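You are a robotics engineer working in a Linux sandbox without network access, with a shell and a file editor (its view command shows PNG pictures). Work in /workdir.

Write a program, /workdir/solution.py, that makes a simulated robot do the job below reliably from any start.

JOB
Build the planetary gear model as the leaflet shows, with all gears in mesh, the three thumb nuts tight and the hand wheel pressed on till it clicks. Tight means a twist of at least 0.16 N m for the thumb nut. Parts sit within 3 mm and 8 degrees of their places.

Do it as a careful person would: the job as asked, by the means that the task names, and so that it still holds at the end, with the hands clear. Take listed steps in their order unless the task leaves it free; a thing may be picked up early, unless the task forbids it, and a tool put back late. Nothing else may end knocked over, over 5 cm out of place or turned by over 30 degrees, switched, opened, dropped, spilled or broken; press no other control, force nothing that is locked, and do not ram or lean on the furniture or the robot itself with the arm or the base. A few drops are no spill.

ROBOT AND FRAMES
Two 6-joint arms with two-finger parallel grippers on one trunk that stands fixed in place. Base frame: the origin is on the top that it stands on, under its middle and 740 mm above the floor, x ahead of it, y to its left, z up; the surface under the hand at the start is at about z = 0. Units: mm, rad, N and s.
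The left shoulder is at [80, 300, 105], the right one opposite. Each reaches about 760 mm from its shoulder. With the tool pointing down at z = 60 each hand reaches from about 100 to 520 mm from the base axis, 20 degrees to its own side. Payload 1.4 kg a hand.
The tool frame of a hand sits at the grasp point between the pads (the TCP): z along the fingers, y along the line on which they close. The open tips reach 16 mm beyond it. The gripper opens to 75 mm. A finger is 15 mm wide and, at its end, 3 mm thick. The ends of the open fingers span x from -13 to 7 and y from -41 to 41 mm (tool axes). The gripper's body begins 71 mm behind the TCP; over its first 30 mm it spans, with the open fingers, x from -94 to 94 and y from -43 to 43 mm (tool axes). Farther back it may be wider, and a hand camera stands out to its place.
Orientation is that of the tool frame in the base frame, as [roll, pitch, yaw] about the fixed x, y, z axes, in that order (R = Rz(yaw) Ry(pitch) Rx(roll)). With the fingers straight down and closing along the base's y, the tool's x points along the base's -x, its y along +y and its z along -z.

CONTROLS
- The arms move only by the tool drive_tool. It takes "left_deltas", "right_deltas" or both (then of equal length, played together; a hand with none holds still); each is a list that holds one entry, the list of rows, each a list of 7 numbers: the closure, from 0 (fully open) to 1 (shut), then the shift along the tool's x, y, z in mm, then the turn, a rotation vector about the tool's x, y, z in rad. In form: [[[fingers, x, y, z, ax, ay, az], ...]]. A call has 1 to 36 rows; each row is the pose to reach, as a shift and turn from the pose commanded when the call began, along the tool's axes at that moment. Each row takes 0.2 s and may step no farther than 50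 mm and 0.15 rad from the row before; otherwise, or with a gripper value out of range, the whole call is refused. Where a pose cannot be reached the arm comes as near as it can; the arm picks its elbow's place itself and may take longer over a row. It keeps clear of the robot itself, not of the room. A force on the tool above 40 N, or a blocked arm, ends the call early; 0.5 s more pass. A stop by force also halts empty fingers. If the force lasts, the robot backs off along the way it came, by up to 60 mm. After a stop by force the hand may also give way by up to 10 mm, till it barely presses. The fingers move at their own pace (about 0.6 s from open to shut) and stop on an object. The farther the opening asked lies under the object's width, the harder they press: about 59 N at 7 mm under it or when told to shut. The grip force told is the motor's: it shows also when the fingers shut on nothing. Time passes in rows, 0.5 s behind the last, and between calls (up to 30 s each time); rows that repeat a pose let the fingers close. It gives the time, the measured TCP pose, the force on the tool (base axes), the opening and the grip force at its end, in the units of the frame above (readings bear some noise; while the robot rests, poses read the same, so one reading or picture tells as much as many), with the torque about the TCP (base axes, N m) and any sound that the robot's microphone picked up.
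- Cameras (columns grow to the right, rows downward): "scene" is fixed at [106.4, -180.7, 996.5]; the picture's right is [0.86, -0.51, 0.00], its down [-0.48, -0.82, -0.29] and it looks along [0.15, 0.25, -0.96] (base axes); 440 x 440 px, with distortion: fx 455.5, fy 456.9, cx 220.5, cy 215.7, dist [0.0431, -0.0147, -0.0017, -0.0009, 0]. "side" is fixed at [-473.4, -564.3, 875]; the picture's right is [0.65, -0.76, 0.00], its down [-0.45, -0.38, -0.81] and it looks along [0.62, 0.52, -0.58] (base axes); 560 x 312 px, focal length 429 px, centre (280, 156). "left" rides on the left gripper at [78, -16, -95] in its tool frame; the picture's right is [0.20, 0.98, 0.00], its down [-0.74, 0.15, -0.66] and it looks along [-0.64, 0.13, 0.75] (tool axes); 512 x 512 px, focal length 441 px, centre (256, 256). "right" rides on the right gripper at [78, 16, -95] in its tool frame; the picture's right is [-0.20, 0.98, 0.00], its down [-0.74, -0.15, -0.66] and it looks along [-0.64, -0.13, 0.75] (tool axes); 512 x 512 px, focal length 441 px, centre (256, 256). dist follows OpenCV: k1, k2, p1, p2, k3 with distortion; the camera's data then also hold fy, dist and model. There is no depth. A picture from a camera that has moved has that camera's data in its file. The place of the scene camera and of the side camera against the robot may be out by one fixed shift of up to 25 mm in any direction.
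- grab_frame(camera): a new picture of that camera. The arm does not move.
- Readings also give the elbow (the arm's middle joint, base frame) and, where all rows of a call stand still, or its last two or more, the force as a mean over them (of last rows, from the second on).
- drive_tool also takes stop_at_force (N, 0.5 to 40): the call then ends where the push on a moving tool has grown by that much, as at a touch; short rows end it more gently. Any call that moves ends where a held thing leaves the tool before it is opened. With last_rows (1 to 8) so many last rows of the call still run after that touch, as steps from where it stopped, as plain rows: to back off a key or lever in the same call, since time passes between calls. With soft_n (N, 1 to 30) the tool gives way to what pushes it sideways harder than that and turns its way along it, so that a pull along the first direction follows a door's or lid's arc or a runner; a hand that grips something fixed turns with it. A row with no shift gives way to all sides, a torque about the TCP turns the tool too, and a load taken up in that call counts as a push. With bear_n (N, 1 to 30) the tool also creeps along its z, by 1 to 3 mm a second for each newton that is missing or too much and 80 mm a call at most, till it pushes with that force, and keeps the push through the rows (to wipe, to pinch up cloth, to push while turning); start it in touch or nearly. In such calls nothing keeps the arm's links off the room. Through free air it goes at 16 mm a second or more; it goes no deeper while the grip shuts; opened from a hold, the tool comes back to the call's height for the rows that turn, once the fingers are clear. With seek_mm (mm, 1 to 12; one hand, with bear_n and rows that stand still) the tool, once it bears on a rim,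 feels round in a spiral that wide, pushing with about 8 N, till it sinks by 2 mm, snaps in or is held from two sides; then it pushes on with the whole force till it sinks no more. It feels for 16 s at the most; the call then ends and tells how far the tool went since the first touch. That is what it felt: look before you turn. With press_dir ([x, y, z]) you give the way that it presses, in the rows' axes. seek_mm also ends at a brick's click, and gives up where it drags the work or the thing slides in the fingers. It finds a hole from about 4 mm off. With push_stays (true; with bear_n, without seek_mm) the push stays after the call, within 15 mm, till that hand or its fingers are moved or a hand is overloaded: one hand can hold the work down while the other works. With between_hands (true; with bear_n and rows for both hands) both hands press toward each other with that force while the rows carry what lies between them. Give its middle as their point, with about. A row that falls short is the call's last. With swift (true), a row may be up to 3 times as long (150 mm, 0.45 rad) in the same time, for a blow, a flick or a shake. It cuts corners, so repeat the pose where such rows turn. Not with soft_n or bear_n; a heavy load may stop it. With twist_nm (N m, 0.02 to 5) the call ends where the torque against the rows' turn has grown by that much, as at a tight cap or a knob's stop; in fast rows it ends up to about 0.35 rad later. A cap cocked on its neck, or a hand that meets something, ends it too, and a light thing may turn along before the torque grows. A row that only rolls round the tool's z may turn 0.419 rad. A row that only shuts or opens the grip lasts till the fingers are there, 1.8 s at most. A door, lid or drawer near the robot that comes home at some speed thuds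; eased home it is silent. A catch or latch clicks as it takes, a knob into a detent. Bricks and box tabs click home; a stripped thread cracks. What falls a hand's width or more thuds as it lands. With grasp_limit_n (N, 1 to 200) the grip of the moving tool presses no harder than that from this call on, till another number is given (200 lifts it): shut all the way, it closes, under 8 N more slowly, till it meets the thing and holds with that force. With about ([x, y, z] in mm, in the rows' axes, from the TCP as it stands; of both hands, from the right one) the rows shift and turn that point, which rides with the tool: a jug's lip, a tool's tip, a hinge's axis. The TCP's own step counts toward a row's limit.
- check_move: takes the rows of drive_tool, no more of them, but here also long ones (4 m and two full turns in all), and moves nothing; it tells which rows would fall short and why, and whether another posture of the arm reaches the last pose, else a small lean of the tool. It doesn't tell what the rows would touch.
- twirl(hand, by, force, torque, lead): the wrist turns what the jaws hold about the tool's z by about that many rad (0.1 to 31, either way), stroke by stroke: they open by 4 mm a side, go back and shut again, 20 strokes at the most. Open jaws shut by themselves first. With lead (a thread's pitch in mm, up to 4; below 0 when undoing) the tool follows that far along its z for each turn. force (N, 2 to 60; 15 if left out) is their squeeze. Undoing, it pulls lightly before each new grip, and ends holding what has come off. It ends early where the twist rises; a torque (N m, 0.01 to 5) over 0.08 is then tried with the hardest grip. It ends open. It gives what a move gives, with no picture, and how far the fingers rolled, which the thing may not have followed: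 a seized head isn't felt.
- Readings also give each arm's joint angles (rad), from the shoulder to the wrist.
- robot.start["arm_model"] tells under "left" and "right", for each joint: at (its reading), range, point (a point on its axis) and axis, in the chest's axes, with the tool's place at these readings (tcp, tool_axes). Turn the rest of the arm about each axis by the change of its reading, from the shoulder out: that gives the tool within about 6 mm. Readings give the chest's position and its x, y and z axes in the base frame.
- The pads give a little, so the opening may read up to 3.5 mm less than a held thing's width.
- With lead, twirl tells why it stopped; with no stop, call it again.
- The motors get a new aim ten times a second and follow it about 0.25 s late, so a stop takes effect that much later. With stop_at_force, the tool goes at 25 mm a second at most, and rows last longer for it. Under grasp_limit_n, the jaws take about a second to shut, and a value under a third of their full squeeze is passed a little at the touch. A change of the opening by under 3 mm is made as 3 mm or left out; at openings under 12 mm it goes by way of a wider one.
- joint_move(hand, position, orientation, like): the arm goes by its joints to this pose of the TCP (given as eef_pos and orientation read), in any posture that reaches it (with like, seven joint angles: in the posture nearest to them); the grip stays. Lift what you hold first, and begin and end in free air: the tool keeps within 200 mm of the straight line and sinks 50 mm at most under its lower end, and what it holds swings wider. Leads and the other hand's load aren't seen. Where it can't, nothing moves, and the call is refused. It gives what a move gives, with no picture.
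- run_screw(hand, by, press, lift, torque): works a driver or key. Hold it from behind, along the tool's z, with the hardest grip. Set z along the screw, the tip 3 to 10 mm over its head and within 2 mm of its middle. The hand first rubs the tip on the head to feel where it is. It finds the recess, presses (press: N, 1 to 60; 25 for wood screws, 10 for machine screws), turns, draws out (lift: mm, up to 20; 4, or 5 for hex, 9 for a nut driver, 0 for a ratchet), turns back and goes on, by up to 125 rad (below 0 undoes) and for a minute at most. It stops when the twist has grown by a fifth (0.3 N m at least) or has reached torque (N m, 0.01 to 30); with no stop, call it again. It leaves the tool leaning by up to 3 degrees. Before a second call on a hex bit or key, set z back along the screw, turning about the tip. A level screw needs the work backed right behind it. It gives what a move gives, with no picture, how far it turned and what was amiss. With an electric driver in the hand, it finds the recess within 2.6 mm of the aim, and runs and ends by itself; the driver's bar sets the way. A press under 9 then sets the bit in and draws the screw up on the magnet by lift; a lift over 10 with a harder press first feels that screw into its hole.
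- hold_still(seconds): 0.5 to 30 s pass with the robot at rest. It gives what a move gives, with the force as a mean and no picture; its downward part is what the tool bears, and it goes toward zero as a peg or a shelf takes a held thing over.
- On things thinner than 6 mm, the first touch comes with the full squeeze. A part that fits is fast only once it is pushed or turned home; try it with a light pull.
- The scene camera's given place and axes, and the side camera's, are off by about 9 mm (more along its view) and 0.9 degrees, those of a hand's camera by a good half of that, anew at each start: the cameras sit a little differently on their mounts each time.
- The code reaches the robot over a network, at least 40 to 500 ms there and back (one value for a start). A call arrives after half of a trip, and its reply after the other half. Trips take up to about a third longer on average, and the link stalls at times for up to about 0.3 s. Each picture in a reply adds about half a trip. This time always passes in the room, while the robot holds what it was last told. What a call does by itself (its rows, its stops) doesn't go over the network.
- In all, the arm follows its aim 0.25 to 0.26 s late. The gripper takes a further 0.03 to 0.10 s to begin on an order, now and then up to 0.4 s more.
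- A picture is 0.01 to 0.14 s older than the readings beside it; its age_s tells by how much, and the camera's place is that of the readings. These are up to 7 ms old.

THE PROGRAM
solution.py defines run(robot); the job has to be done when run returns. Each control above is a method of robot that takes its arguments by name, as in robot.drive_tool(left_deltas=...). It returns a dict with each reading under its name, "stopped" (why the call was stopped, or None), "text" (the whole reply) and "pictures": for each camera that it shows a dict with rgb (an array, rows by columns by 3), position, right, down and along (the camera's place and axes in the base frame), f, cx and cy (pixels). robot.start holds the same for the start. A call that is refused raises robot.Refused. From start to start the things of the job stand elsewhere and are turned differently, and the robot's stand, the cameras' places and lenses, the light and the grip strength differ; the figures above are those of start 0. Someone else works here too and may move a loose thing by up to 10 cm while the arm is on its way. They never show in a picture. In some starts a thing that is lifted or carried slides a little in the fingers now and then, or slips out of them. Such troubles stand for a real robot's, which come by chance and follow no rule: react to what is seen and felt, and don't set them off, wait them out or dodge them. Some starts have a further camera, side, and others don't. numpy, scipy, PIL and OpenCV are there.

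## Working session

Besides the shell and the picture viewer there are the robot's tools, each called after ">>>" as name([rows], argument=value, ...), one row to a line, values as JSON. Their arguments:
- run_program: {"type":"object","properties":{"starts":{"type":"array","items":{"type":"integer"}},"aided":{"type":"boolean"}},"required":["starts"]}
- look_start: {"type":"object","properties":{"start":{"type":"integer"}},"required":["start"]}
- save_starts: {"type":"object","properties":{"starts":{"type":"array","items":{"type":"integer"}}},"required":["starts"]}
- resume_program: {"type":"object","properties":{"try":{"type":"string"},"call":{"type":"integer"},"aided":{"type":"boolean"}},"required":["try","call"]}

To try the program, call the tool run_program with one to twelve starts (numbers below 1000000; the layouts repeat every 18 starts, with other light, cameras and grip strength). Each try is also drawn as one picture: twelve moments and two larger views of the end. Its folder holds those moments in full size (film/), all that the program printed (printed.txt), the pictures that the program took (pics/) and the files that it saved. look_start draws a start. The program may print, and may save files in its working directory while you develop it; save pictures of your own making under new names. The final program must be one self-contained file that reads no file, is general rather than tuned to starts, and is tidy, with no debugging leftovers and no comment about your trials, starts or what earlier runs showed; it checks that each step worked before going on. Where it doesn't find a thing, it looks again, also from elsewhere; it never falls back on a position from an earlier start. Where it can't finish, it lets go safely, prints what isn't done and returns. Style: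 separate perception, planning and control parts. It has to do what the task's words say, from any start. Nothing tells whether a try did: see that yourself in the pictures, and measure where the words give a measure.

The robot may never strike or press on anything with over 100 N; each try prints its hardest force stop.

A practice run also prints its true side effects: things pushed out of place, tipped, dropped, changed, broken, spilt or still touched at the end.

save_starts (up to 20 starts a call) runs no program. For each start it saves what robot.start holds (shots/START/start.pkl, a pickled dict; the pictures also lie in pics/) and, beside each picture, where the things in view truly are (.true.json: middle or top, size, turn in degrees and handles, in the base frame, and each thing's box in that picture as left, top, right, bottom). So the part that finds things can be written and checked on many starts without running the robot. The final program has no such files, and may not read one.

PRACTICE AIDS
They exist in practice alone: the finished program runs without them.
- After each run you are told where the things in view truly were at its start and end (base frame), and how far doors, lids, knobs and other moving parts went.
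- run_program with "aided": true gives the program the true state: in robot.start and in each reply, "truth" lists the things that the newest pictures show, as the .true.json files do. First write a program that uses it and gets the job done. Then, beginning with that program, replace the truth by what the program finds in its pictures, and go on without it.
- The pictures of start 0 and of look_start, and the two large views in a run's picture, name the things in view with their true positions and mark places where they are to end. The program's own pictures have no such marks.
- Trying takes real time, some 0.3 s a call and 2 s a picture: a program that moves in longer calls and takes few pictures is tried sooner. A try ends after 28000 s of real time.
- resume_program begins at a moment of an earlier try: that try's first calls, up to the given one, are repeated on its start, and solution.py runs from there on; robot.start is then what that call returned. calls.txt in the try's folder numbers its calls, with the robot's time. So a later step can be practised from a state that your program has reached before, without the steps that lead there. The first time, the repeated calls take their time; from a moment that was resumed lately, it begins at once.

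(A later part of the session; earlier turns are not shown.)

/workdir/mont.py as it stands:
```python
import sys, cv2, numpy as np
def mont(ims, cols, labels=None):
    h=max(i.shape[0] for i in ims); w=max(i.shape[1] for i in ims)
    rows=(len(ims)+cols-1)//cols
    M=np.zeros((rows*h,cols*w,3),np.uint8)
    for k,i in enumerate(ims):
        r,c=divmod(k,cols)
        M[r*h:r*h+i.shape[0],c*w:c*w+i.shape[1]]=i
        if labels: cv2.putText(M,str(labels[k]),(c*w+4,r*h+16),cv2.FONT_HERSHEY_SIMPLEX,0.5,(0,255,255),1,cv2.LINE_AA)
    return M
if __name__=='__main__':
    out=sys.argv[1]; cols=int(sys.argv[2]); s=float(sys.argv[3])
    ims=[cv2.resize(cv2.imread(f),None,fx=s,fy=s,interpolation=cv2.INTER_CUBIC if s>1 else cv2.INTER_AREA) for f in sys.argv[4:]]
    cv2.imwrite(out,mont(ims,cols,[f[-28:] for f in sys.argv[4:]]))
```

```bash
cd /workdir; cat ovc.py; ls runs/035_start58/ov | sed -n 38,75p | tr '\n' ' '; cat src/20_shapes.py
```

```text
import cv2,glob,sys
sys.path.insert(0,'/workdir')
from mont import mont
# usage: ovc.py cols scale x0 y0 x1 y1 files
a=sys.argv; x0,y0,x1,y1=map(int,a[3:7]); s=float(a[2])
cv2.imwrite('/workdir/view/a.png',mont([cv2.resize(cv2.imread(f)[y0:y1,x0:x1],None,fx=s,fy=s,interpolation=cv2.INTER_CUBIC if s>1 else cv2.INTER_AREA) for f in a[7:]],int(a[1]),[f.split('/')[-1] for f in a[7:]]))
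0094_look.jpg 0096_look.jpg 0098_look.jpg 0100_look.jpg 0102_look.jpg 0104_look.jpg 0107_look.jpg 0109_look.jpg 0112_look.jpg 0114_look.jpg 0117_look.jpg 0119_look.jpg 0122_look.jpg 0124_look.jpg 0131_look.jpg 0133_look.jpg 0135_look.jpg 0137_look.jpg 0139_look.jpg 0151_look.jpg 0153_look.jpg 0156_look.jpg 0159_look.jpg 0161_look.jpg 0163_look.jpg 0165_look.jpg 0167_look.jpg 0169_look.jpg 0172_look.jpg 0175_look.jpg 0177_look.jpg 0179_look.jpg 0181_look.jpg 0183_look.jpg 0186_look.jpg 0189_look.jpg 0192_look.jpg 0195_look.jpg 
# ======================================================================
# Shapes: what the parts look like. An edge is a row of (point, tangent).
# ======================================================================

def line(a, b, step):
    a, b = np.array(a, float), np.array(b, float)
    length = norm(b - a)
    n = max(1, int(round(length / step)))
    return np.c_[a + (np.arange(n)[:, None] + 0.5) / n * (b - a), np.tile((b - a) / length, (n, 1))]


def arc(r, z, step, middle=0.0, span=2 * PI, centre=(0, 0)):
    n = max(1, int(round(r * span / step)))
    a = middle + ((np.arange(n) + 0.5) / n - 0.5) * span
    return np.c_[centre[0] + r * np.cos(a), centre[1] + r * np.sin(a), z + 0 * a, -np.sin(a), np.cos(a), 0 * a]


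def near_arc(r, z, step, eye, centre=(0, 0), far=False):
    return arc(r, z, step, bearing_of(eye[:2] - centre) + PI * far, 2.7, centre)


def rim(r, z, step, eye, facing):
    """The outer circle of a face that looks up (1) or down (-1): all of it if the face is seen, else its near side."""
    return arc(r, z, step) if (eye[2] - z) * facing > 0 else near_arc(r, z, step, eye)


def flanks(r, z0, z1, step, eye, centre=(0, 0)):
    """The two lines along which a cylinder's side turns out of sight."""
    d = eye[:2] - centre
    half = np.arccos(min(1, r / max(norm(d), 1e-6)))
    a, b = (np.r_[centre, 0] + r * ray(bearing_of(d) + s * half) for s in (1, -1))
    return np.r_[line(a + z0 * UP, a + z1 * UP, step), line(b + z1 * UP, b + z0 * UP, step)]


def repeated(edges, count):
    turns = [rz(2 * PI * k / count).T for k in range(count)]
    return np.vstack([np.c_[edges[:, :3] @ R, edges[:, 3:] @ R] for R in turns])


def teeth(count, root, tip, root_half, tip_half, z, step):
    """The face outline of a gear that has a tooth on its x axis."""
    return repeated(np.r_[
        line((root, -root_half, z), (tip, -tip_half, z), step), line((tip, tip_half, z), (root, root_half, z), step),
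        arc(np.hypot(root, root_half), z, step, PI / count, 2 * PI / count - 2.6 * root_half / root)], count)


def behind_tubes(points, eye, tubes):
    """Which points are hidden by upright tubes (x, y, inner radius, outer radius, bottom, top)."""
    x, y, inner, outer, z0, z1 = np.array(tubes, float).T[:, :, None]
    d = eye - points
    rise = np.where(np.abs(d[:, 2]) < 1e-6, 1e-6, d[:, 2])
    s0, s1 = np.clip(np.sort([(z0 - points[:, 2]) / rise, (z1 - points[:, 2]) / rise], 0), 0, 1)
    ox, oy = points[:, 0] - x, points[:, 1] - y
    nearest = np.clip(-(ox * d[:, 0] + oy * d[:, 1]) / (d[:, 0] ** 2 + d[:, 1] ** 2 + 1e-9), s0, s1)
    r0, r1, least = (np.hypot(ox + s * d[:, 0], oy + s * d[:, 1]) for s in (s0, s1, nearest))
    return ((s1 > s0) & (least < outer) & (np.maximum(r0, r1) > inner)).any(0)


class Shape:
    name = ""
    radius = height = 0.0
    period = 0.0            # the turn that maps it onto itself; 0 if it is round
    levels = (0.0, 6.0)     # heights at which it may rest: table and parts board
    face = None             # height of the face by which it is found, if not the top
    foot = 0.0              # height at which its full width begins
    tumble = PI / 2         # how far it can lie from upright; past a right angle only if its two ends differ
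    dark = False            # whether it is darker than anything behind it
    crank = 0.0             # the height of a handle that stands somewhere on its top
    plain = 1.0             # the share of its outline that this handle leaves free

    def tubes(self):
        """Tubes that make up the body."""
        return [(0, 0, -1, self.radius, 0, self.height)]

    def edges(self, eye, step):
        raise NotImplementedError

    def steady_edges(self, eye, step):
        """The edges that stay where they are when the part turns on its seat."""
        return self.edges(eye, step)

    def hides(self, points, eye, grow):
        return behind_tubes(points, eye, np.array(self.tubes()) + np.array([0, 0, -1, 1, -1, 1]) * grow)

    def outline(self, eye, step):
        edges = self.edges(eye, step)
        return edges[~self.hides(edges[:, :3], eye, -0.6)]

    @cached_property
    def hull(self):
        """Points on the outside of the body."""
        return np.vstack([arc(r, z, r / 3, centre=(x, y))[:, :3] for x, y, _, r, *ends in self.tubes() for z in ends])

    @property
    def middle(self):
        return (self.foot + self.height) / 2 * UP

    def centred(self, R, point):
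        """Its pose when it is turned by R and has its middle at a point."""
        return pose(R, point - R @ self.middle)

    def lowest(self, T):
        return apply(T, self.hull)[:, 2].min()

    def orientations(self):
        """A coarse grid of all the ways in which it can lie."""
        spins = np.arange(0, self.period, min(PI / 18, self.period / 2)) if self.period else [0.0]
        return [rz(way) @ ry(tilt) @ rz(spin - way) for tilt in np.arange(0, self.tumble + 0.1, PI / 10) for spin in spins
                for way in np.linspace(0, 2 * PI, int(1 + 20 * abs(np.sin(tilt))), endpoint=False)]


class Bush(Shape):
    """A round part with a bore and like ends. `circles` (radius, depth) are seen on its faces."""

    def __init__(self, name, radius, height, circles, foot=0.0, levels=Shape.levels):
        self.name, self.radius, self.height = name, radius, height
        self.circles, self.foot, self.levels = circles, foot, levels

    def tubes(self):
        return [(0, 0, 4.3, self.radius, self.foot, self.height)]

    def edges(self, eye, step):
        r, h = self.radius, self.height
        faces = [arc(r, h - depth if eye[2] > h else depth, step) for r, depth in self.circles if not 0 < eye[2] < h]
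        return np.vstack([rim(r, h, step, eye, 1), rim(r, self.foot, step, eye, -1),
                          flanks(r, self.foot + 0.5, h - 0.5, step, eye), *faces])


class Nut(Bush):
    tumble, hub = PI, 7.0

    def tubes(self):
        return super().tubes() + [(0, 0, 4.3, self.hub, 0, self.foot)]

    def edges(self, eye, step):
        below = [rim(self.hub, 0, step, eye, -1)] if eye[2] < self.height + 0.2 * norm(eye) else []
        return np.vstack([super().edges(eye, step), *below])


class Planet(Shape):
    name, radius, height, period = "planet gear", 20.5, 12.0, PI / 6
    tooth = (14.42, 20.15, 1.85, 0.69)
    bore = 7.45

    def tubes(self):
        return [(0, 0, self.bore, 18.0, 0, self.height)]

    def edges(self, eye, step):
        return np.r_[teeth(12, *self.tooth, self.height, step), self.steady_edges(eye, step)]

    def steady_edges(self, eye, step):
        return arc(self.bore, self.height, step)


class Sun(Shape):
    name, radius, height, period, face = "sun gear", 20.5, 46.0, PI / 6, 12.0
    shaft, shoulder, stub, crown, tumble = 7.9, 36.0, 4.9, 3.8, 2.1

    def tubes(self):
        return [(0, 0, -1, 18.0, 0, self.face), (0, 0, -1, self.shaft + 0.3, 0, self.shoulder),
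                (0, 0, -1, self.stub, 0, self.height - 0.6)]

    def edges(self, eye, step):
        return np.r_[teeth(12, *Planet.tooth, self.face, step), self.steady_edges(eye, step)]

    def steady_edges(self, eye, step):
        steep = eye[2] - self.height > norm(eye[:2])
        return np.r_[near_arc(self.shaft, self.face, step, eye),
                     flanks(self.shaft, self.face + 1, self.shoulder - 1, step, eye),
                     flanks(self.stub, self.shoulder + 1, self.height - 1.5, step, eye),
                     near_arc(*((self.stub, self.height - 1.1) if steep else (self.crown, self.height)), step, eye, far=True)]


class Ring(Shape):
    name, radius, height, period, tumble = "ring gear", 66.0, 20.0, PI / 18, 0.7
    tooth = (57.2, 53.6, 2.62, 1.05)

    def tubes(self):
        return [(0, 0, 54.0, self.radius, 0, self.height)]

    def edges(self, eye, step):
        r, h = self.radius, self.height
        return np.r_[arc(r, h, step), near_arc(r, 0, step, eye), flanks(r, 1, h - 1, step, eye),
                     teeth(36, *self.tooth, h, step)]

    def steady_edges(self, eye, step):
        return np.zeros((0, 6))


class Bridge(Shape):
    name, radius, height, period, levels = "bridge", 47.0, 6.0, 2 * PI / 3, (0.0, 6.0, 20.0)
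    span, end, crotch, hole, bore, tumble = 36.0, 11.0, 17.2, 4.15, 8.3, 0.7

    def tubes(self):
        return [(0, 0, self.bore, 17.0, 0, self.height)] + [
            (*r * ray(k * self.period)[:2], inner, 11.5, 0, self.height)
            for k in range(3) for r, inner in ((22, -1), (self.span, self.hole))]

    def contour(self, z, step):
        corner = self.crotch * ray(PI / 3)
        d = corner - self.span * ray(0)
        half = bearing_of(d) - np.arccos(self.end / norm(d))
        a, b = corner + z * UP, self.span * ray(0) + self.end * ray(half) + z * UP
        mirror = np.array([1, -1, 1])
        return repeated(np.r_[line(a * mirror, b * mirror, step), arc(self.end, z, step, 0, 2 * half, (self.span, 0)),
                              line(b, a, step)], 3)

    def edges(self, eye, step):
        low = self.contour(0, step)
        sight = (eye - low[:, :3]) / norm(eye)
        return np.r_[self.contour(self.height, step), low[np.cross(sight, low[:, 3:])[:, 2] > 0.25],
                     repeated(arc(self.hole, self.height, step, centre=(self.span, 0)), 3), arc(self.bore, self.height, step)]


class Wheel(Shape):
    """Red all over and with rounded edges, so only its silhouette is plain."""
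    name, radius, height, foot = "hand wheel", 21.9, 22.0, 12.7
    fillet, hub, crank, plain, tumble = 1.5, 9.0, 17.0, 0.85, PI

    def tubes(self):
        return [(0, 0, -1, self.radius, self.foot, self.height), (0, 0, -1, self.hub, 0, self.foot)]

    def edges(self, eye, step):
        bottom, top = self.foot + self.fillet, self.height - self.fillet
        edges = arc(self.radius - self.fillet, 0, step)
        out, sight = edges[:, :3] / (self.radius - self.fillet), eye - edges[:, :3] - self.middle
        slope = np.arctan(-np.sum(sight * out, 1) / sight[:, 2])[:, None]
        edges[:, :3] += self.fillet * (np.cos(slope) * out + np.sin(slope) * UP) + np.where(slope > 0, top, bottom) * UP
        below = [rim(self.hub, 0, step, eye, -1)] if eye[2] < 0.4 * norm(eye) else []
        return np.vstack([edges, flanks(self.radius, bottom, top, 2 * step, eye), *below])


class Base(Shape):
    """The slate with its pins. Its frame lies in the middle of its top, x toward a post."""
    name, radius, height, period, levels = "base", 75.0, 0.0, 2 * PI, (25.0,)
    bevel, shank, thread, post_top, thread_foot, pin_top = 1.35, 3.75, 4.03, 51.0, 36.4, 28.0
    posts = [36.0 * ray(k * 2 * PI / 3) for k in range(3)]

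    def __init__(self):
        self.mounted = []       # (shape, pose) of the parts that are on it

    def tubes(self):
        pins = [(*p[:2], -1, self.shank, 0, self.post_top - 1) for p in self.posts] + [(0, 0, -1, self.shank, 0, self.pin_top - 2)]
        return pins + [(*apply(T, (x, y, 0))[:2], inner, outer, z0 + T[2, 3], z1 + T[2, 3])
                       for shape, T in self.mounted for x, y, inner, outer, z0, z1 in shape.tubes()]

    def edges(self, eye, step):
        edges = []
        for k in range(4):
            R = rz(k * PI / 2)
            reach, z = (self.radius, -self.bevel) if eye @ R[:, 0] - self.radius + eye[2] > 0 else (self.radius - self.bevel, 0)
            edges.append(line(R @ (reach, -73, z), R @ (reach, 73, z), 2 * step))
        for c in (p[:2] for p in self.posts):
            edges += [flanks(self.shank, 2, self.thread_foot - 1, 2 * step, eye, c), near_arc(self.shank, 0, step, eye, c),
                      flanks(self.thread, self.thread_foot + 1, self.post_top - 2, step, eye, c),
                      near_arc(self.thread, self.thread_foot, step, eye, c), arc(3.0, self.post_top, step, centre=c)]
        edges += [flanks(self.shank, 2, self.pin_top - 3, 2 * step, eye), near_arc(self.shank, 0, step, eye),
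                  near_arc(self.shank, self.pin_top - 1.9, step, eye), arc(2.3, self.pin_top, step)]
        for shape, T in self.mounted:
            own = shape.steady_edges(apply(inverse(T), eye), step * (1 if shape is SUN else 2))
            edges.append(np.c_[apply(T, own[:, :3]), own[:, 3:] @ T[:3, :3].T])
        return np.vstack(edges)


class Bench(Shape):
    """The near corner of the wooden bench to the left of the table. Its frame lies on top of that corner."""
    name, radius, period, top, thickness = "bench", 100.0, 2 * PI, 117.0, 32.0

    def outline(self, eye, step):
        return np.vstack([line((0, 0, z), (*end, z), 2 * step) for z in (0, -self.thickness) for end in ((220, 0), (0, 130))])


SPACER = Bush("spacer", 9.08, 8.0, [(4.08, 0.65)], foot=0.15)
BEARING = Bush("bearing", 11.05, 7.0, [(9.3, 0.0), (6.0, 0.0)], levels=(0.0, 6.0, 14.0))
SLEEVE = Bush("sleeve", 6.5, 18.0, [(4.6, 0.0)])
NUT = Nut("thumb nut", 12.15, 15.0, [(3.95, 0.0)], foot=5.1)
PLANET, SUN, RING, BRIDGE, WHEEL = Planet(), Sun(), Ring(), Bridge(), Wheel()

# Corners of the finger on the tool's +y side; y is counted from its pad.
FINGER = np.array([[-52.1, 2.5, -37.3], [-17.95, 0.1, 0.2], [-4.96, 0.07, 14.7], [5.55, 0, 14.4],
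                   [6.0, 2.7, 15.3], [6.1, 7.6, -12.4], [6.4, 23.0, -49.6], [6.2, 3.0, -55.0]])
FINGER_ROOT = np.array([[6, 0, -70], [6, 26, -70], [-70, 0, -60], [-70, 20, -60], [6, 0, -12]])
TIP = 16.0


def on_finger(points, side, opening):
    return np.asarray(points, float) * (1, side, 1) + (0, side * opening / 2, 0)


class Fingers(Shape):
    dark = True

    def __init__(self, opening):
        self.opening = opening

    def outline(self, eye, step):
        edges = []
        for side in (1, -1):
            corner = on_finger(FINGER, side, self.opening)
            outside = side * eye[1] - self.opening / 2
            pairs = [(3, 4), (4, 5), (5, 6)] + [(0, 1), (1, 2), (2, 3)] * int(outside < -4) + [(7, 3)] * int(outside > 3)
            for a, b in (corner[list(pair[::side])] for pair in pairs):
                edges.append(line(a + 0.08 * (b - a), b - 0.08 * (b - a), step * (1 if min(a[2], b[2]) > 0 else 2.5)))
        return np.vstack(edges)
```

```bash
cd /workdir; cat src/30_vision.py
```

```text
# ======================================================================
# Perception: edges in pictures, and shapes fitted to them
# ======================================================================

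def sample(image, uv):
    grid = uv.reshape(uv.shape[0], -1, 2).astype(np.float32)
    return cv2.remap(image, grid, None, cv2.INTER_LINEAR, borderMode=cv2.BORDER_REPLICATE).reshape(*uv.shape[:-1], -1)


def oriented_edges(image, where):
    """Twelve maps of how plain an edge is, from 0 to 255; the normal of map k points at k * 15 degrees."""
    gx, gy = (cv2.Scharr(image, -1, *d, scale=1 / 32) for d in ((1, 0), (0, 1)))
    xx, xy, yy = (cv2.transform(a * b, np.full((1, 3), 1 / 3)) for a, b in ((gx, gx), (gx, gy), (gy, gy)))
    gain = where / (cv2.blur(image.mean(2), (3, 3)) + 25)
    maps = np.empty((12, *xx.shape), np.uint8)
    for k in range(6):
        c, s, _ = np.float32(ray(k * PI / 12))
        across = np.maximum(c * c * xx + 2 * c * s * xy + s * s * yy, 0)
        excess = np.sqrt(across) - np.sqrt(np.maximum(xx + yy - across, 0))
        for index, sign in ((k, 1), (k + 6, -1)):
            grade = np.maximum(sign * excess - 0.5, 0) * gain
            maps[index] = 255 * grade / (grade + 0.05)
    return maps


def facing_of(angle):
    return np.round(angle * 12 / PI).astype(int) % 12


def smeared(maps, blur):
    reach = cv2.getStructuringElement(cv2.MORPH_ELLIPSE, (2 * (blur // 2) + 1,) * 2)
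    return np.array([cv2.GaussianBlur(cv2.dilate(m, reach), (0, 0), 0.6 * blur) for m in maps])


@dataclass
class Fit:
    """A shape fitted to a picture. The edges' cost of a twist x from `pose` is x'Hx - 2b'x."""
    pose: np.ndarray        # in the camera's frame
    H: np.ndarray
    b: np.ndarray
    score: float            # how well the visible outline lies on edges, 0 to 1
    seen: float             # the share of the outline that is in view


class Picture:
    def __init__(self, frame, balance=1.0):
        self.frame, self.rgb, self.f = frame, frame["rgb"], frame["f"]
        self.centre = np.array([frame["cx"], frame["cy"]]) - 0.5
        axes = np.stack([frame["right"], frame["down"], frame["along"]], 1)
        self.reported = pose(Rotation.from_matrix(axes).as_matrix(), frame["position"])
        self.clear = np.ones(self.rgb.shape[:2], bool)
        self.balance, self.maps = balance, {}

    @cached_property
    def image(self):
        return cv2.GaussianBlur(np.float32(self.rgb * self.balance), (0, 0), 0.6)

    @cached_property
    def slopes(self):
        return [cv2.Scharr(self.image, -1, *d, scale=1 / 32) for d in ((1, 0), (0, 1))]

    @cached_property
    def light(self):
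        return cv2.GaussianBlur(self.image.mean(2), (0, 0), 2)

    def forget(self):
        """Frees the memory that the derived images take."""
        self.maps = {}
        for name in ("image", "slopes", "light"):
            self.__dict__.pop(name, None)

    def project(self, points):
        return self.centre + self.f * points[..., :2] / np.maximum(points[..., 2:], 1)

    def mask_gripper(self, mount, opening):
        pieces = [[(x, y, z) for x in (8, -60) for y in (-60, 60) for z in (-64, -85)]]
        for side in (1, -1):
            pieces += [on_finger(p, side, opening) for p in (FINGER[1:6], np.r_[FINGER[[0, 1, 5, 6, 7]], FINGER_ROOT])]
        mask = np.zeros(self.clear.shape, np.uint8)
        for piece in pieces:
            cv2.fillConvexPoly(mask, cv2.convexHull(np.round(self.project(apply(inverse(mount), piece))).astype(np.int32)), 1)
        self.clear = cv2.dilate(mask, np.ones((7, 7), np.uint8)) == 0

    def shows(self, uv):
        size = np.array(self.clear.shape[::-1])
        at = np.clip(np.round(uv), 0, size - 1).astype(int)
        return ((at > 1) & (at < size - 2)).all(-1) & self.clear[at[..., 1], at[..., 0]]

    def trace(self, T, edges):
        """Edges as points in the camera's frame, their pixels and their normals in the picture."""
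        points = apply(T, edges[:, :3])
        uv = self.project(points)
        t = self.project(points + 0.1 * edges[:, 3:] @ T[:3, :3].T) - uv
        return points, uv, t[:, ::-1] * (-1, 1) / (norm(t, axis=1)[:, None] + 1e-9)

    def contrast(self, uv, normal, along=(0.0,), dark=False):
        """Strength of the edges with these normals at these pixels: raw, and graded from 0 to 1.

        With `dark`, only edges count whose darker side is the one the normal points to."""
        tangent = normal[..., ::-1] * (-1, 1)
        gx, gy = (np.mean([sample(g, uv + k * tangent) for k in along], 0) for g in self.slopes)
        across, aslant = (np.sqrt(np.mean((gx * d[..., :1] + gy * d[..., 1:]) ** 2, -1)) for d in (normal, tangent))
        grade = np.maximum(across - aslant - 0.4, 0) / (sample(self.light, uv)[..., 0] + 25)
        if dark:
            grade *= np.sum(gx * normal[..., :1] + gy * normal[..., 1:], -1) < 0
        return across, grade / (grade + 0.04) * self.shows(uv)

    def nearest_edges(self, uv, normal, reach, dark):
        """For each pixel, the offset along its normal to the likeliest edge, and that edge's grade."""
        steps = np.arange(-reach - 0.5, reach + 0.51, 0.5)
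        raw, grade = self.contrast(uv[:, None] + steps[:, None] * normal[:, None], normal[:, None], (-1, 0, 1), dark)
        a, b, c = raw[:, :-2], raw[:, 1:-1], raw[:, 2:]
        grade = grade[:, 1:-1] * ((b >= a) & (b > c))
        offset = steps[1:-1] + np.clip(0.25 * (a - c) / np.minimum(a - 2 * b + c, -1e-6), -0.5, 0.5)
        best = np.arange(len(uv)), np.argmax(grade * np.exp(-(offset / reach) ** 2), 1)
        return offset[best], grade[best]

    def visible(self, shape, T, others=(), spacing=3.0, slop=1.0):
        """The edges of a shape at T that should be in view, and their share of its outline."""
        eye = inverse(T)[:3, 3]
        edges = shape.outline(eye, spacing * norm(eye) / self.f)
        points = apply(T, edges[:, :3])
        keep = self.shows(self.project(points)) & (points[:, 2] > 20)
        for other, place in others:
            back = inverse(place)
            keep &= ~other.hides(apply(back, points), back[:3, 3], slop)
        return edges[keep], keep.mean() if len(keep) else 0.0

    def sensitivity(self, T, edges, points, normal):
        """How far each edge moves along its normal, in pixels, for a twist of the shape."""
        g = self.f / points[:, 2:] * np.c_[normal, -np.sum(normal * points[:, :2], 1) / points[:, 2]] @ T[:3, :3]
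        return np.c_[g, np.cross(edges[:, :3], g)]

    def edge_maps(self, blur):
        if blur not in self.maps:
            self.maps[blur] = smeared(self.edge_maps(0), blur) if blur else oriented_edges(self.image, self.clear)
        return self.maps[blur]

    def match(self, uv, normal, blur):
        """How well each of many outlines lies on edges with these normals, from 0 to 1."""
        at = np.clip(np.round(uv), 0, self.clear.shape[0] - 1).astype(int)
        return self.edge_maps(blur)[facing_of(bearing_of(normal.T)), at[..., 1], at[..., 0]].mean(1) / 255

    def slide(self, shape, T, reach, others):
        """Shifts a shape across the line of sight to where it meets most edges. Gives the score and the pose."""
        edges, seen = self.visible(shape, T, others, spacing=5.0)
        if seen < 0.5:
            return 0.0, T
        _, uv, normal = self.trace(T, edges)
        shifts = np.stack(np.meshgrid(*[np.linspace(-reach, reach, 15)] * 2), -1).reshape(-1, 2)
        scores = self.match(uv + shifts[:, None] * self.f / T[2, 3], normal, 2)
        return scores.max(), shift(*shifts[scores.argmax()]) @ T

    def search(self, shape, T, covariance, others=(), count=400):
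        """The pose near T at which a shape meets most edges, found by a shrinking random search."""
        edges = self.visible(shape, T, others)[0]
        if len(edges) < 6:
            return T
        edges = edges[np.linspace(0, len(edges) - 1, min(len(edges), 140)).astype(int)]
        points, _, normal = self.trace(T, edges)
        J = self.sensitivity(T, edges, points, normal)
        stiffness, prior = J.T @ J / len(J), np.linalg.inv(covariance)
        spread = np.sqrt(np.trace(stiffness @ covariance))
        random = np.random.default_rng(0)
        x = random.standard_normal((3 * count, 6)) @ np.linalg.cholesky(covariance).T
        for blur in [b for b in (6, 6, 4, 4) if b < 0.6 * spread] + [2, 2, 1, 1]:
            turned = np.einsum("kij,nj->kni", Rotation.from_rotvec(x[:, 3:]).as_matrix(), edges[:, :3], optimize=True)
            score = self.match(self.project(apply(T, turned + x[:, None, :3])), normal, blur) - 0.003 * np.sum(x @ prior * x, 1)
            best = x[np.argsort(-score)[:count // 16]]
            stride = np.linalg.cholesky(np.linalg.inv(stiffness / (0.4 * blur) ** 2 + 4 * prior))
            x = np.r_[best, np.repeat(best, 16, 0) + random.standard_normal((16 * len(best), 6)) @ stride.T]
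        return T @ from_twist(best[0])

    def fit(self, shape, T, prior, reaches=(4, 3, 2, 2), others=(), mean=None):
        """Fits a shape's pose to the edges near it; `prior` is the information about `mean`, in the shape's frame."""
        mean = T if mean is None else mean
        for reach in reaches:
            edges, seen = self.visible(shape, T, others)
            if len(edges) < 6:
                return Fit(T, np.zeros((6, 6)), np.zeros(6), 0.0, 0.0)
            points, uv, normal = self.trace(T, edges)
            offset, grade = self.nearest_edges(uv, normal, reach, shape.dark)
            J = self.sensitivity(T, edges, points, normal)
            x, away, scale = np.zeros(6), to_twist(inverse(mean) @ T), max(0.6, 0.3 * reach)
            for _ in range(4):
                weight = grade / (1 + ((offset - J @ x) / scale) ** 2) ** 2 / scale ** 2
                H, b = J.T @ (J * weight[:, None]), J.T @ (weight * offset)
                x = np.linalg.solve(H + prior, b - prior @ away)
            T = T @ from_twist(x)
        return Fit(T, H, b - H @ x, np.mean(grade * np.exp(-0.5 * ((offset - J @ x) / 0.8) ** 2)) / shape.plain, seen)


def nominal_mount(side):
    """Where a hand's camera is meant to sit, in the tool's frame."""
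    s = 1 if side == "left" else -1
    right, along = np.array([0.203 * s, 0.979, 0]), np.array([-0.643, 0.1333 * s, 0.754])
    return pose(Rotation.from_matrix(np.stack([right, np.cross(along, right), along], 1)).as_matrix(), (77.8, -16 * s, -94.5))


def measure_mount(pictures, side, opening):
    """Where the camera really sits, from the outline of the dark fingers in its pictures."""
    picture = Picture({**pictures[0].frame, "rgb": np.mean([p.rgb for p in pictures], 0)})
    fingers, nominal = Fingers(opening), inverse(nominal_mount(side))
    steps = np.arange(-50.0, 51, 2)
    shifts = np.array(list(itertools.product(steps, steps)))
    light = np.log(picture.image.mean(2) + 15)
    back = adjoint(nominal)
    prior = back.T @ information(5, 5, 5, 0.006, 0.006, 0.006) @ back
    fits = []
    for depth in (-8, 0, 8):
        T = shift(z=depth) @ nominal
        _, uv, normal = picture.trace(T, picture.visible(fingers, T, spacing=8)[0])
        outside, inside = (sample(light, uv[:, None] + shifts + k * normal[:, None]) for k in (-5, 5))
        T = shift(*shifts[np.tanh(2 * (outside - inside)).mean(0).argmax()] * 130 / picture.f) @ T
        fits.append(picture.fit(fingers, T, prior, (10, 7, 5, 4, 3, 2, 2), mean=nominal))
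    return inverse(max(fits, key=lambda f: f.score).pose)


class Ground:
    """A picture laid flat on a level plane, to search it for the faces of parts."""
    RANGE = 480.0

    def __init__(self, picture, camera, z, grain):
        self.z, self.grain = z, grain
        corners = np.array([(u, v, 1.0) for u in (-0.58, 0.58) for v in (-0.58, 0, 0.58)]) @ camera[:3, :3].T
        corners *= ((camera[2, 3] - z) / np.maximum(-corners[:, 2], 0.05))[:, None]
        corners = camera[:2, 3] + corners[:, :2] * np.minimum(1, self.RANGE / norm(corners, axis=1))[:, None]
        self.origin = corners.min(0) - 30
        x, y = (np.arange(a, b, grain, np.float32) for a, b in zip(self.origin, corners.max(0) + 30))
        back = np.float32(inverse(camera) @ shift(z=z))[:3].T
        points = x[:, None] * back[0] + y[:, None, None] * back[1] + back[3]
        uv = picture.project(points)
        self.shown = (picture.shows(uv) & (points[..., 2] > 20) & (norm(points, axis=2) < self.RANGE)).astype(np.uint8)
        self.rgb = sample(cv2.GaussianBlur(picture.image, (0, 0), 0.6 * grain), uv)
        self.grades = oriented_edges(self.rgb, self.shown)

    def total(self, maps, offsets):
        """The mean of these maps, each read at its offset from every cell."""
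        cells = np.round(offsets / self.grain).astype(int)
        h, w = self.shown.shape
        out = np.zeros((h, w), np.uint16)
        for source, (i, j) in zip(maps, cells):
            if abs(i) < w and abs(j) < h:
                out[max(-j, 0):h - max(j, 0), max(-i, 0):w - max(i, 0)] += source[max(j, 0):h + min(j, 0), max(i, 0):w + min(i, 0)]
        return out / np.float32(len(cells))

    def search(self, edges, spots, colour, turns, blur, least, count):
        """Poses of the best matches to a face that has these edges, and this colour at these spots."""
        grades = smeared(self.grades, blur)
        colour = np.uint8(255 * colour(self.rgb)) * self.shown
        best, which = np.zeros((2, *self.shown.shape), np.float32)
        for turn in turns:
            R = rz(turn).T
            facing = facing_of(bearing_of(edges[:, 3:].T) + turn + PI / 2)
            at = (edges[:, :3] @ R)[:, :2]
            if turn == turns[0] or len(turns) > 4:
                shown = np.maximum(self.total([self.shown] * len(at), at), 0.65)
                tint = self.total([colour] * len(spots), (spots @ R)[:, :2]) / shown / 255
            score = self.total([grades[k] for k in facing], at) / shown / 255 * np.minimum(tint, 1)
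            which[score > best] = turn
            best = np.maximum(best, score)
        found = []
        while len(found) < count and best.max() > least:
            j, i = np.unravel_index(best.argmax(), best.shape)
            found.append(pose(rz(which[j, i]), (*(self.origin + self.grain * np.array([i, j])), self.z)))
            cv2.circle(best, (int(i), int(j)), int(min(np.abs(edges[:, :2]).max(), 30) / self.grain) + 1, 0, -1)
        return found


def ramp(x, low, high):
    return np.clip((x - low) / (high - low), 0, 1)


def find_base(picture, camera, base, loose, others=()):
    """The best fit of the base anywhere in a picture, or None. `loose` allows for an uncalibrated camera."""
    ground = Ground(picture, camera, base.levels[0], 3.0)
    bright = np.percentile(ground.rgb.max(2)[ground.shown > 0], 75)

    def slate(rgb):
        return ramp(rgb.max(2) / bright, 1.0, 0.72) * ramp(rgb.min(2) / (rgb.max(2) + 8), 0.5, 0.65)

    square = repeated(line((75, -70, 0), (75, 70, 0), 16), 4)
    spots = np.r_[square[::2, :3] * 0.8, square[1::3, :3] * 0.5]
    prior = information(12, 12, 12, 0.05, 0.05, 0.06) if loose else information(8, 8, 2, 0.01, 0.01, 0.06)
    fits = []
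    for T in ground.search(square, spots, slate, np.arange(0, PI / 2, PI / 36), 3 if loose else 2, 0.1, 2):
        for k in range(4):
            start = inverse(camera) @ T @ pose(rz(k * PI / 2))
            start = picture.search(base, start, np.linalg.inv(prior), others)
            fits.append(picture.fit(base, start, prior, (5, 4, 3, 2, 2), others))
    best = max(fits, key=lambda f: f.score * min(f.seen, 0.6), default=None)
    return best if best and best.score > (0.45 if loose else 0.38) and best.seen > 0.55 else None


def red(rgb):
    return ramp(rgb[..., 1] / (rgb[..., 0] + 1), 0.66, 0.45) * ramp(rgb[..., 0], 20, 40)


def yellow(rgb):
    return ramp((rgb[..., 1] - rgb[..., 2]) / (rgb[..., 0] + 10), 0.27, 0.42)


def white(rgb):
    return ramp(rgb[..., 2] / (rgb[..., 0] + 1), 0.55, 0.72) * ramp(rgb.min(-1), 50, 90)


def black(rgb):
    return ramp(rgb.max(-1), 85, 45)


def blue(rgb):
    return ramp(rgb[..., 2] / (rgb[..., 0] + 10), 1.25, 1.7)


def brass(rgb):
    return np.maximum(yellow(rgb), ramp(rgb[..., 0], 130, 200) * ramp(rgb[..., 2] / (rgb[..., 0] + 1), 1.02, 0.92))


def any_colour(rgb):
    return np.ones(rgb.shape[:-1])


# For each part, the large ones first: the colour of its face, the radius of a circle there
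# that has this colour, and the height at which to look for the face.
LOOKS = {RING: (blue, 62.0, 26), BRIDGE: (any_colour, 13.0, 26), WHEEL: (red, 14.0, 26), SUN: (red, 12.0, 12),
         PLANET: (yellow, 11.0, 12), BEARING: (red, 7.7, 20), NUT: (brass, 8.0, 20), SPACER: (white, 6.8, 12),
         SLEEVE: (black, 3.0, 20)}


def face_height(shape):
    return shape.face or shape.height


def steepness(T):
    """The sine of the angle at which the camera looks down on the face of a shape at T."""
    return inverse(T)[2, 3] / norm(T[:3, 3])


def side_colour(shape):
    return {NUT: yellow, BEARING: white}.get(shape, LOOKS[shape][0])


def colour_match(picture, shape, T):
    """How well a shape at T (in the camera's frame) has its colour, from 0 to 1."""
    colour, radius, _ = LOOKS[shape]
    spots = arc(radius, face_height(shape) if steepness(T) > 0 else shape.foot, radius / 4)
    if abs(steepness(T)) < (0.92 if shape in (NUT, SLEEVE) else 0.25):
        *_, radius, bottom, top = max(shape.tubes(), key=lambda tube: tube[5] - tube[4])
        colour, spots = side_colour(shape), arc(radius, (bottom + top) / 2, 1.0, bearing_of(inverse(T)[:3, 3]), 1.8)
    uv = picture.project(apply(T, spots[:, :3]))
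    uv = uv[picture.shows(uv)]
    return float(colour(sample(picture.image, uv[None])).mean()) if len(uv) else 0.5


def fit_shape(picture, shape, T, covariance, others=(), shaded=False):
    """Fits a shape that is believed to be at T, with this covariance. Colours count unless it is in the hand's shade."""
    covariance = np.array(covariance)
    if not shape.period:
        covariance[5] = covariance[:, 5] = 0
        covariance[5, 5] = 1e-8
    start = picture.search(shape, T, covariance, others)
    fit = picture.fit(shape, start, np.linalg.inv(covariance), (3, 2, 2), others, T)
    if shape in LOOKS and not shaded and colour_match(picture, shape, fit.pose) < 0.4:
        fit.score *= 0.5
    return fit


def sighting_doubt(shape, T, tilt):
    """The covariance of a pose that comes from one picture: its distance is the least sure."""
    sight = T[:3, 3] @ T[:3, :3] / norm(T[:3, 3])
    own = np.diag([1.5, 1.5, 1.0, tilt, tilt, 0.1]) ** 2 + np.pad(40 * np.outer(sight, sight), (0, 3))
    return adjoint(shift(*shape.middle)) @ own @ adjoint(shift(*shape.middle)).T


def fit_tumbled(picture, camera, shape, point, floor, others):
    """The best fit of a shape that rests any way up on a floor, and is seen in the direction of a point."""
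    eye, starts = camera[:3, 3], []
    for R in shape.orientations():
        height = floor - shape.lowest(shape.centred(R, 0))
        T = shape.centred(R, eye + (point - eye) * (height - eye[2]) / (point[2] - eye[2]))
        starts.append(picture.slide(shape, inverse(camera) @ T, 4 + min(shape.radius, 25) / 4, others))
    starts = sorted(starts, key=lambda start: -start[0] * min(1.0, 0.5 + colour_match(picture, shape, start[1])))[:5]
    return max((fit_shape(picture, shape, T, sighting_doubt(shape, T, 0.15), others) for _, T in starts), key=lambda fit: fit.score)


def patches(picture, camera, shape, z):
    """Points at height z, in the directions of patches that have a shape's colour and about its size."""
    mask = cv2.morphologyEx(np.uint8((side_colour(shape)(picture.image) > 0.5) & picture.clear), cv2.MORPH_OPEN, np.ones((5, 5)))
    _, _, stats, centres = cv2.connectedComponentsWithStats(mask)
    for area, uv in zip(stats[1:, cv2.CC_STAT_AREA], centres[1:]):
        sight = camera[:3, :3] @ np.r_[(uv - picture.centre) / picture.f, 1]
        depth = (camera[2, 3] - z) / max(-sight[2], 0.01)
        if depth * norm(sight) < 400 and 0.2 < area * (depth / picture.f / shape.radius) ** 2 / PI < 3:
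            yield camera[:3, 3] + depth * sight


def detect(picture, camera, shapes, wanted, others=(), raised=0.0, tumbled=False):
    """Finds parts of these shapes that `others` do not account for, at poses for which `wanted` holds.

    They are taken to be about upright unless `tumbled` is set."""
    grounds, found, others = {}, [], list(others)
    for shape in (s for s in LOOKS if s in shapes):
        colour, radius, z = LOOKS[shape]
        z, grain = z + raised, 2.0 if shape.radius > 21 else 1.25
        if (z, grain) not in grounds:
            grounds[z, grain] = Ground(picture, camera, z, grain)
        edges = shape.edges(1000 * UP, 1.0)
        edges = edges[np.abs(edges[:, 2] - face_height(shape) + 1) < 1.1]
        edges = edges[np.linspace(0, len(edges) - 1, 48).astype(int)]
        turns = np.arange(0, shape.period, PI / 24) if shape.period else [0.0]
        faces = grounds[z, grain].search(edges, arc(radius, 0, radius / 2)[:, :3], colour, turns, 2, 0.2, 7)
        starts = [(T @ shift(z=-face_height(shape)), k < 2) for k, T in enumerate(faces)]
        if tumbled:
            starts += [(shift(*p - shape.middle), True) for p in patches(picture, camera, shape, raised + 3 + shape.middle[2])]
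        for T, likely in starts:
            start = inverse(camera) @ T
            if not wanted(shape, T) or picture.visible(shape, start, others, slop=2.5)[1] < 0.5:
                continue
            fit = fit_shape(picture, shape, start, sighting_doubt(shape, start, 0.015), others)
            if fit.score < 0.66:
                other = (fit_tumbled(picture, camera, shape, apply(T, shape.middle), raised + 2, others) if tumbled and likely
                         else fit_shape(picture, shape, start, sighting_doubt(shape, start, 0.2), others))
                fit = other if other.score > fit.score + 0.08 else fit
            if fit.score > 0.5 and fit.seen > 0.6 and wanted(shape, camera @ fit.pose):
                found.append((shape, fit))
                others.append((shape, fit.pose))
    return found
```

```bash
cd /workdir; grep "^\[12[0-4]\]" runs/035_start58/log.txt | cut -c1-200; cd runs/035_start58/ov; python3 /workdir/ovc.py 2 0.7 0 0 1024 1024 0122_look.jpg 0124_look.jpg 0163_look.jpg 0167_look.jpg
```

```text
[122] look right jit (-0.30 -0.30 0.17 | 0.1 -0.0 0.0) BASE -1.00 thum:0.72 thum:0.63
[123]   move [0.6 1.1 1.2] F [0.5 0.2 1.2]
[124] look right jit (0.00 0.00 0.00 | 0.0 0.0 0.0) BASE -1.00 thum:0.32
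[124] TROUBLE ('the thumb nut is not where it was seen', array([ 453.15, -229.84,    5.92])) <- build advance bring take
[124] ##### recover thumb nut on post 1 [ 453.15 -229.84    5.92] t=244 cpu=66 real=365 mem=239
```

View /workdir/view/a.png

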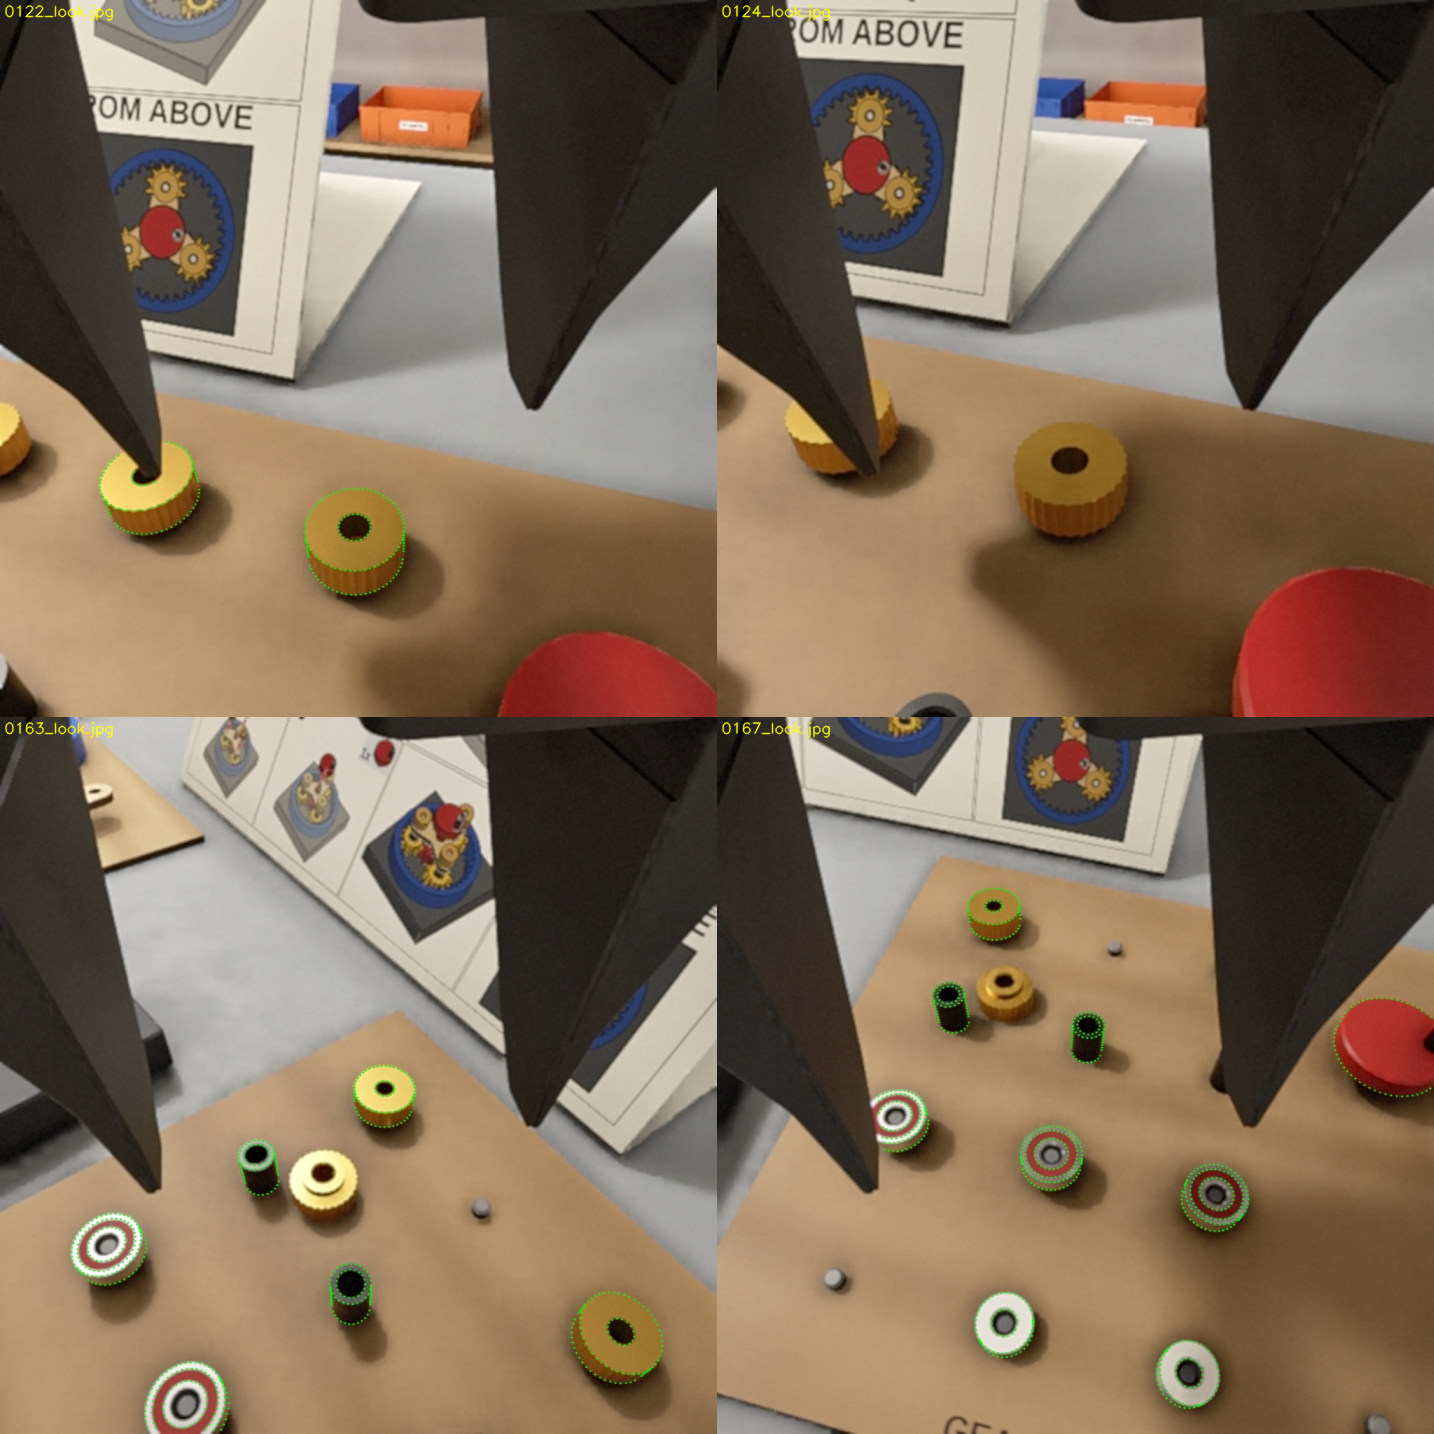

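```bash
cd /workdir; for s in 55 63; do echo "--- $s"; grep -v "  move\|\] look\|  grip\|  press\| held\|mounted" runs/035_start$s/log.txt | cut -c1-190 | sed -n '/=====/,$p' | head -48; done
```

```text
--- 55
[122] ===== spacer on post 1  t=196 cpu=72 real=353 mem=242
[122] take right spacer(277,-109,6.0 t0|2.25/11) cost 2.0  tilt 0.20
[140]  ONPIN spacer z 0.56 (seat -0) 0.77 seen 0.70
[140] ===== spacer on post 1 placed z 0.56 t=229 cpu=73 real=400 mem=242
[140] ===== bearing on post 1  t=229 cpu=73 real=400 mem=242
[140] take right bearing(335,-229,14.1 t0|1.60/9) cost 2.1  tilt 0.20
[162]  ONPIN bearing z 8.11 (seat 8) 0.76 seen 0.84
[162] ===== bearing on post 1 placed z 8.11 t=263 cpu=75 real=457 mem=242
[162] ===== sleeve on post 1  t=263 cpu=75 real=457 mem=242
[162] take right sleeve(393,-229,6.3 t0|2.65/13) cost 2.2  tilt 0.20
[172] DROP sleeve
[173] TEXT drive_tool ['heard: thud'] ['stopped', 'text', 'time', "right joints allow a turn about the tool's z of", 'heard', 'pictures']
[173] TROUBLE ('the sleeve has slipped from the fingers', array([397.74, -80.76, 116.98])) <- build advance bring mount travel follow note
sleeve on post 1: the sleeve has slipped from the fingers
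[173] ##### recover sleeve on post 1 [397.74 -80.76 116.98] t=282 cpu=76 real=477 mem=242
[177] search (array([397.74, -80.76, 116.98]), (0.0,)) []
[177] ##### recovered bearing(335,-109,13.8 t0|1.31/12) bearing(335,-169,14.1 t0|1.47/10) bridge(412,203,20.0 t0|1.70/8) hand wh(422,-392,0.1 t0|1.99/5) planet (337,233,5.9 t0|1.43/9) planet
[177] ===== sleeve on post 1  t=287 cpu=76 real=481 mem=242
[177] take right sleeve(393,-169,6.2 t0|2.45/13) cost 2.3  tilt 0.20
[186] DROP sleeve
[187] TROUBLE ('the sleeve has slipped from the fingers', array([384.48, -46.9 , 118.59])) <- build advance bring mount travel follow note
sleeve on post 1: the sleeve has slipped from the fingers
[187] ##### recover sleeve on post 1 [384.48 -46.9  118.59] t=301 cpu=76 real=499 mem=242
[194] search (array([384.48, -46.9 , 118.59]), (0.0,)) []
[194] ##### recovered bearing(335,-109,13.8 t0|1.31/12) bearing(335,-169,14.1 t0|1.78/11) bridge(412,203,20.0 t0|1.70/8) hand wh(422,-392,0.1 t0|1.99/5) planet (338,233,6.0 t0|1.43/9) planet
[194] ===== sleeve on post 1  t=311 cpu=77 real=509 mem=243
[194] take right sleeve(393,-109,6.1 t0|2.28/14) cost 2.3  tilt 0.20
[219]  ONPIN sleeve z 14.91 (seat 15) 0.63 seen 0.57
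[219] ===== sleeve on post 1 placed z 14.91 t=351 cpu=78 real=577 mem=243
[220] END t=354 cpu=78 real=579 mem=243
--- 63
[164] ===== thumb nut on post 1  t=277 cpu=70 real=394 mem=234
[229] take right thumb n(170,-241,0.4 t1|0.96/5) cost 5.6 RELAY [186.   2.   0.] tilt 0.01
[239] set_down [186.   2.   0.] 5.572068355091915
[263] take left thumb n(186,2,0.0 t0|1.00/1) cost 1.0  tilt 0.00
[278] TROUBLE ('the thumb nut has slipped from the fingers', array([299.72,  71.73, 112.5 ])) <- build advance bring mount travel follow note
thumb nut on post 1: the thumb nut has slipped from the fingers
[278] ##### recover thumb nut on post 1 [299.72  71.73 112.5 ] t=340 cpu=71 real=469 mem=234
[284] search (array([299.72,  71.73, 112.5 ]), (0.0,)) []
[284] ##### recovered bearing(334,-5,14.1 t0|2.85/15) bearing(334,-65,14.2 t0|2.49/15) bearing(335,-125,14.3 t0|4.49/18) bridge(411,307,19.7 t0|2.52/12) hand wh(417,-186,6.2 t0|4.22/13) plan
[284] ===== thumb nut on post 1  t=347 cpu=71 real=475 mem=234
[284] take left thumb n(452,-64,5.4 t0|0.74/3) cost 3.3  tilt 0.40
[310]  ONPIN thumb nut z 46.28 (seat 39) 0.72 seen 1.00
[310] ===== thumb nut on post 1 placed z 46.28 t=381 cpu=73 real=524 mem=265
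[311] END t=384 cpu=73 real=527 mem=265
```

```bash
cd /workdir; for s in 57 59; do echo "--- $s"; grep "TROUBLE\|=====\|DROP\|ONPIN\|RELAY\|END\|!!\|REFIND" runs/035_start$s/log.txt | cut -c1-190 | head -40; done; grep -v "  move\|\] look" runs/035_start56/log.txt | head -8 | cut -c1-250
```

```text
--- 57
[126] ===== spacer on post 1  t=208 cpu=70 real=346 mem=242
[136] DROP spacer
[137] TROUBLE ('the spacer has slipped from the fingers', array([320.89, -16.85, 110.5 ])) <- build advance bring mount travel follow note
[143] ===== spacer on post 1  t=241 cpu=71 real=381 mem=242
[168]  ONPIN spacer z 0.06 (seat -0) 0.78 seen 0.69
[168] ===== spacer on post 1 placed z 0.06 t=280 cpu=73 real=435 mem=268
[168] ===== bearing on post 1  t=280 cpu=74 real=436 mem=268
[177] DROP bearing
[178] !! drive_tool stopped in row 4 (right hand): the held thing left the tool; the commanded pose is now the measured one []
[178] TROUBLE ('the bearing has slipped from the fingers', array([ 349.08, -191.59,  110.59])) <- build advance bring mount travel follow note
[182] ===== bearing on post 1  t=302 cpu=74 real=457 mem=268
[193] !! drive_tool stopped in row 6 (right hand): the held thing left the tool; the commanded pose is now the measured one []
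[193] TROUBLE ('the bearing has slipped from the fingers', array([359.31, -43.8 , 111.2 ])) <- build advance bring mount travel follow note
[200] ===== bearing on post 1  t=326 cpu=75 real=482 mem=268
[224]  ONPIN bearing z 8.04 (seat 8) 0.80 seen 0.84
[224] ===== bearing on post 1 placed z 8.04 t=365 cpu=77 real=547 mem=268
[225] END t=370 cpu=77 real=550 mem=268
--- 59
[75] !! drive_tool None ['right hand out of reach, approached as far as the arm can']
[158] ===== spacer on the centre pin  t=272 cpu=73 real=423 mem=234
[202]  ONPIN spacer z -0.77 (seat -0) 0.78 seen 0.53
[202] ===== spacer on the centre pin placed z -0.77 t=358 cpu=76 real=547 mem=335
[202] ===== sun gear  t=358 cpu=76 real=547 mem=335
[202] TROUBLE ('no sun gear is to be seen',) <- build advance bring choose
[209]  ONPIN sun gear None 0.07 seen 0.91
[211]  ONPIN sun gear None 0.09 seen 1.00
[213]  ONPIN sun gear None 0.05 seen 0.92
[294] ===== sun gear  t=527 cpu=94 real=717 mem=335
[357] DROP sun gear
[358] TROUBLE ('the sun gear has slipped from the fingers', array([298.98, 203.49, 133.7 ])) <- build advance bring mount travel follow note
[368] ===== sun gear  t=575 cpu=97 real=764 mem=335
[391]  ONPIN sun gear z 7.31 (seat 8) 0.60 seen 1.00
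[391] ===== sun gear placed z 7.31 t=610 cpu=99 real=812 mem=335
[391] ===== hand wheel  t=610 cpu=99 real=812 mem=335
[401] DROP hand wheel
[402] TROUBLE ('the hand wheel has slipped from the fingers', array([ 411.49, -109.56,  123.7 ])) <- build advance bring mount travel follow note
[416] ===== hand wheel  t=652 cpu=103 real=858 mem=335
[438]  ONPIN hand wheel z 44.11 (seat 44) 0.73 seen 1.00
[438] ===== hand wheel placed z 44.11 t=685 cpu=105 real=903 mem=335
[439] END t=689 cpu=105 real=906 mem=335
[99] !! drive_tool None ['right hand out of reach, approached as far as the arm can']
[99] TEXT drive_tool ["right hand out of reach, approached as far as the arm can: row 1 (row 1: the arm would meet the robot's body; short by 12.0 mm and 0.035 rad)"] ['stopped', 'text', 'time', 'right hand out of reach, approached as far as the arm 
[100] !! drive_tool None ['right hand out of reach, approached as far as the arm can']
[101] !! drive_tool None ['right hand out of reach, approached as far as the arm can']
[101] TROUBLE ('the right hand was stopped on its way: out of reach',) <- survey visit travel
[101] STOPPED Trouble('the right hand was stopped on its way: out of reach')
Traceback (most recent call last):
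  File "/workdir/exp.py", line 25, in run
```

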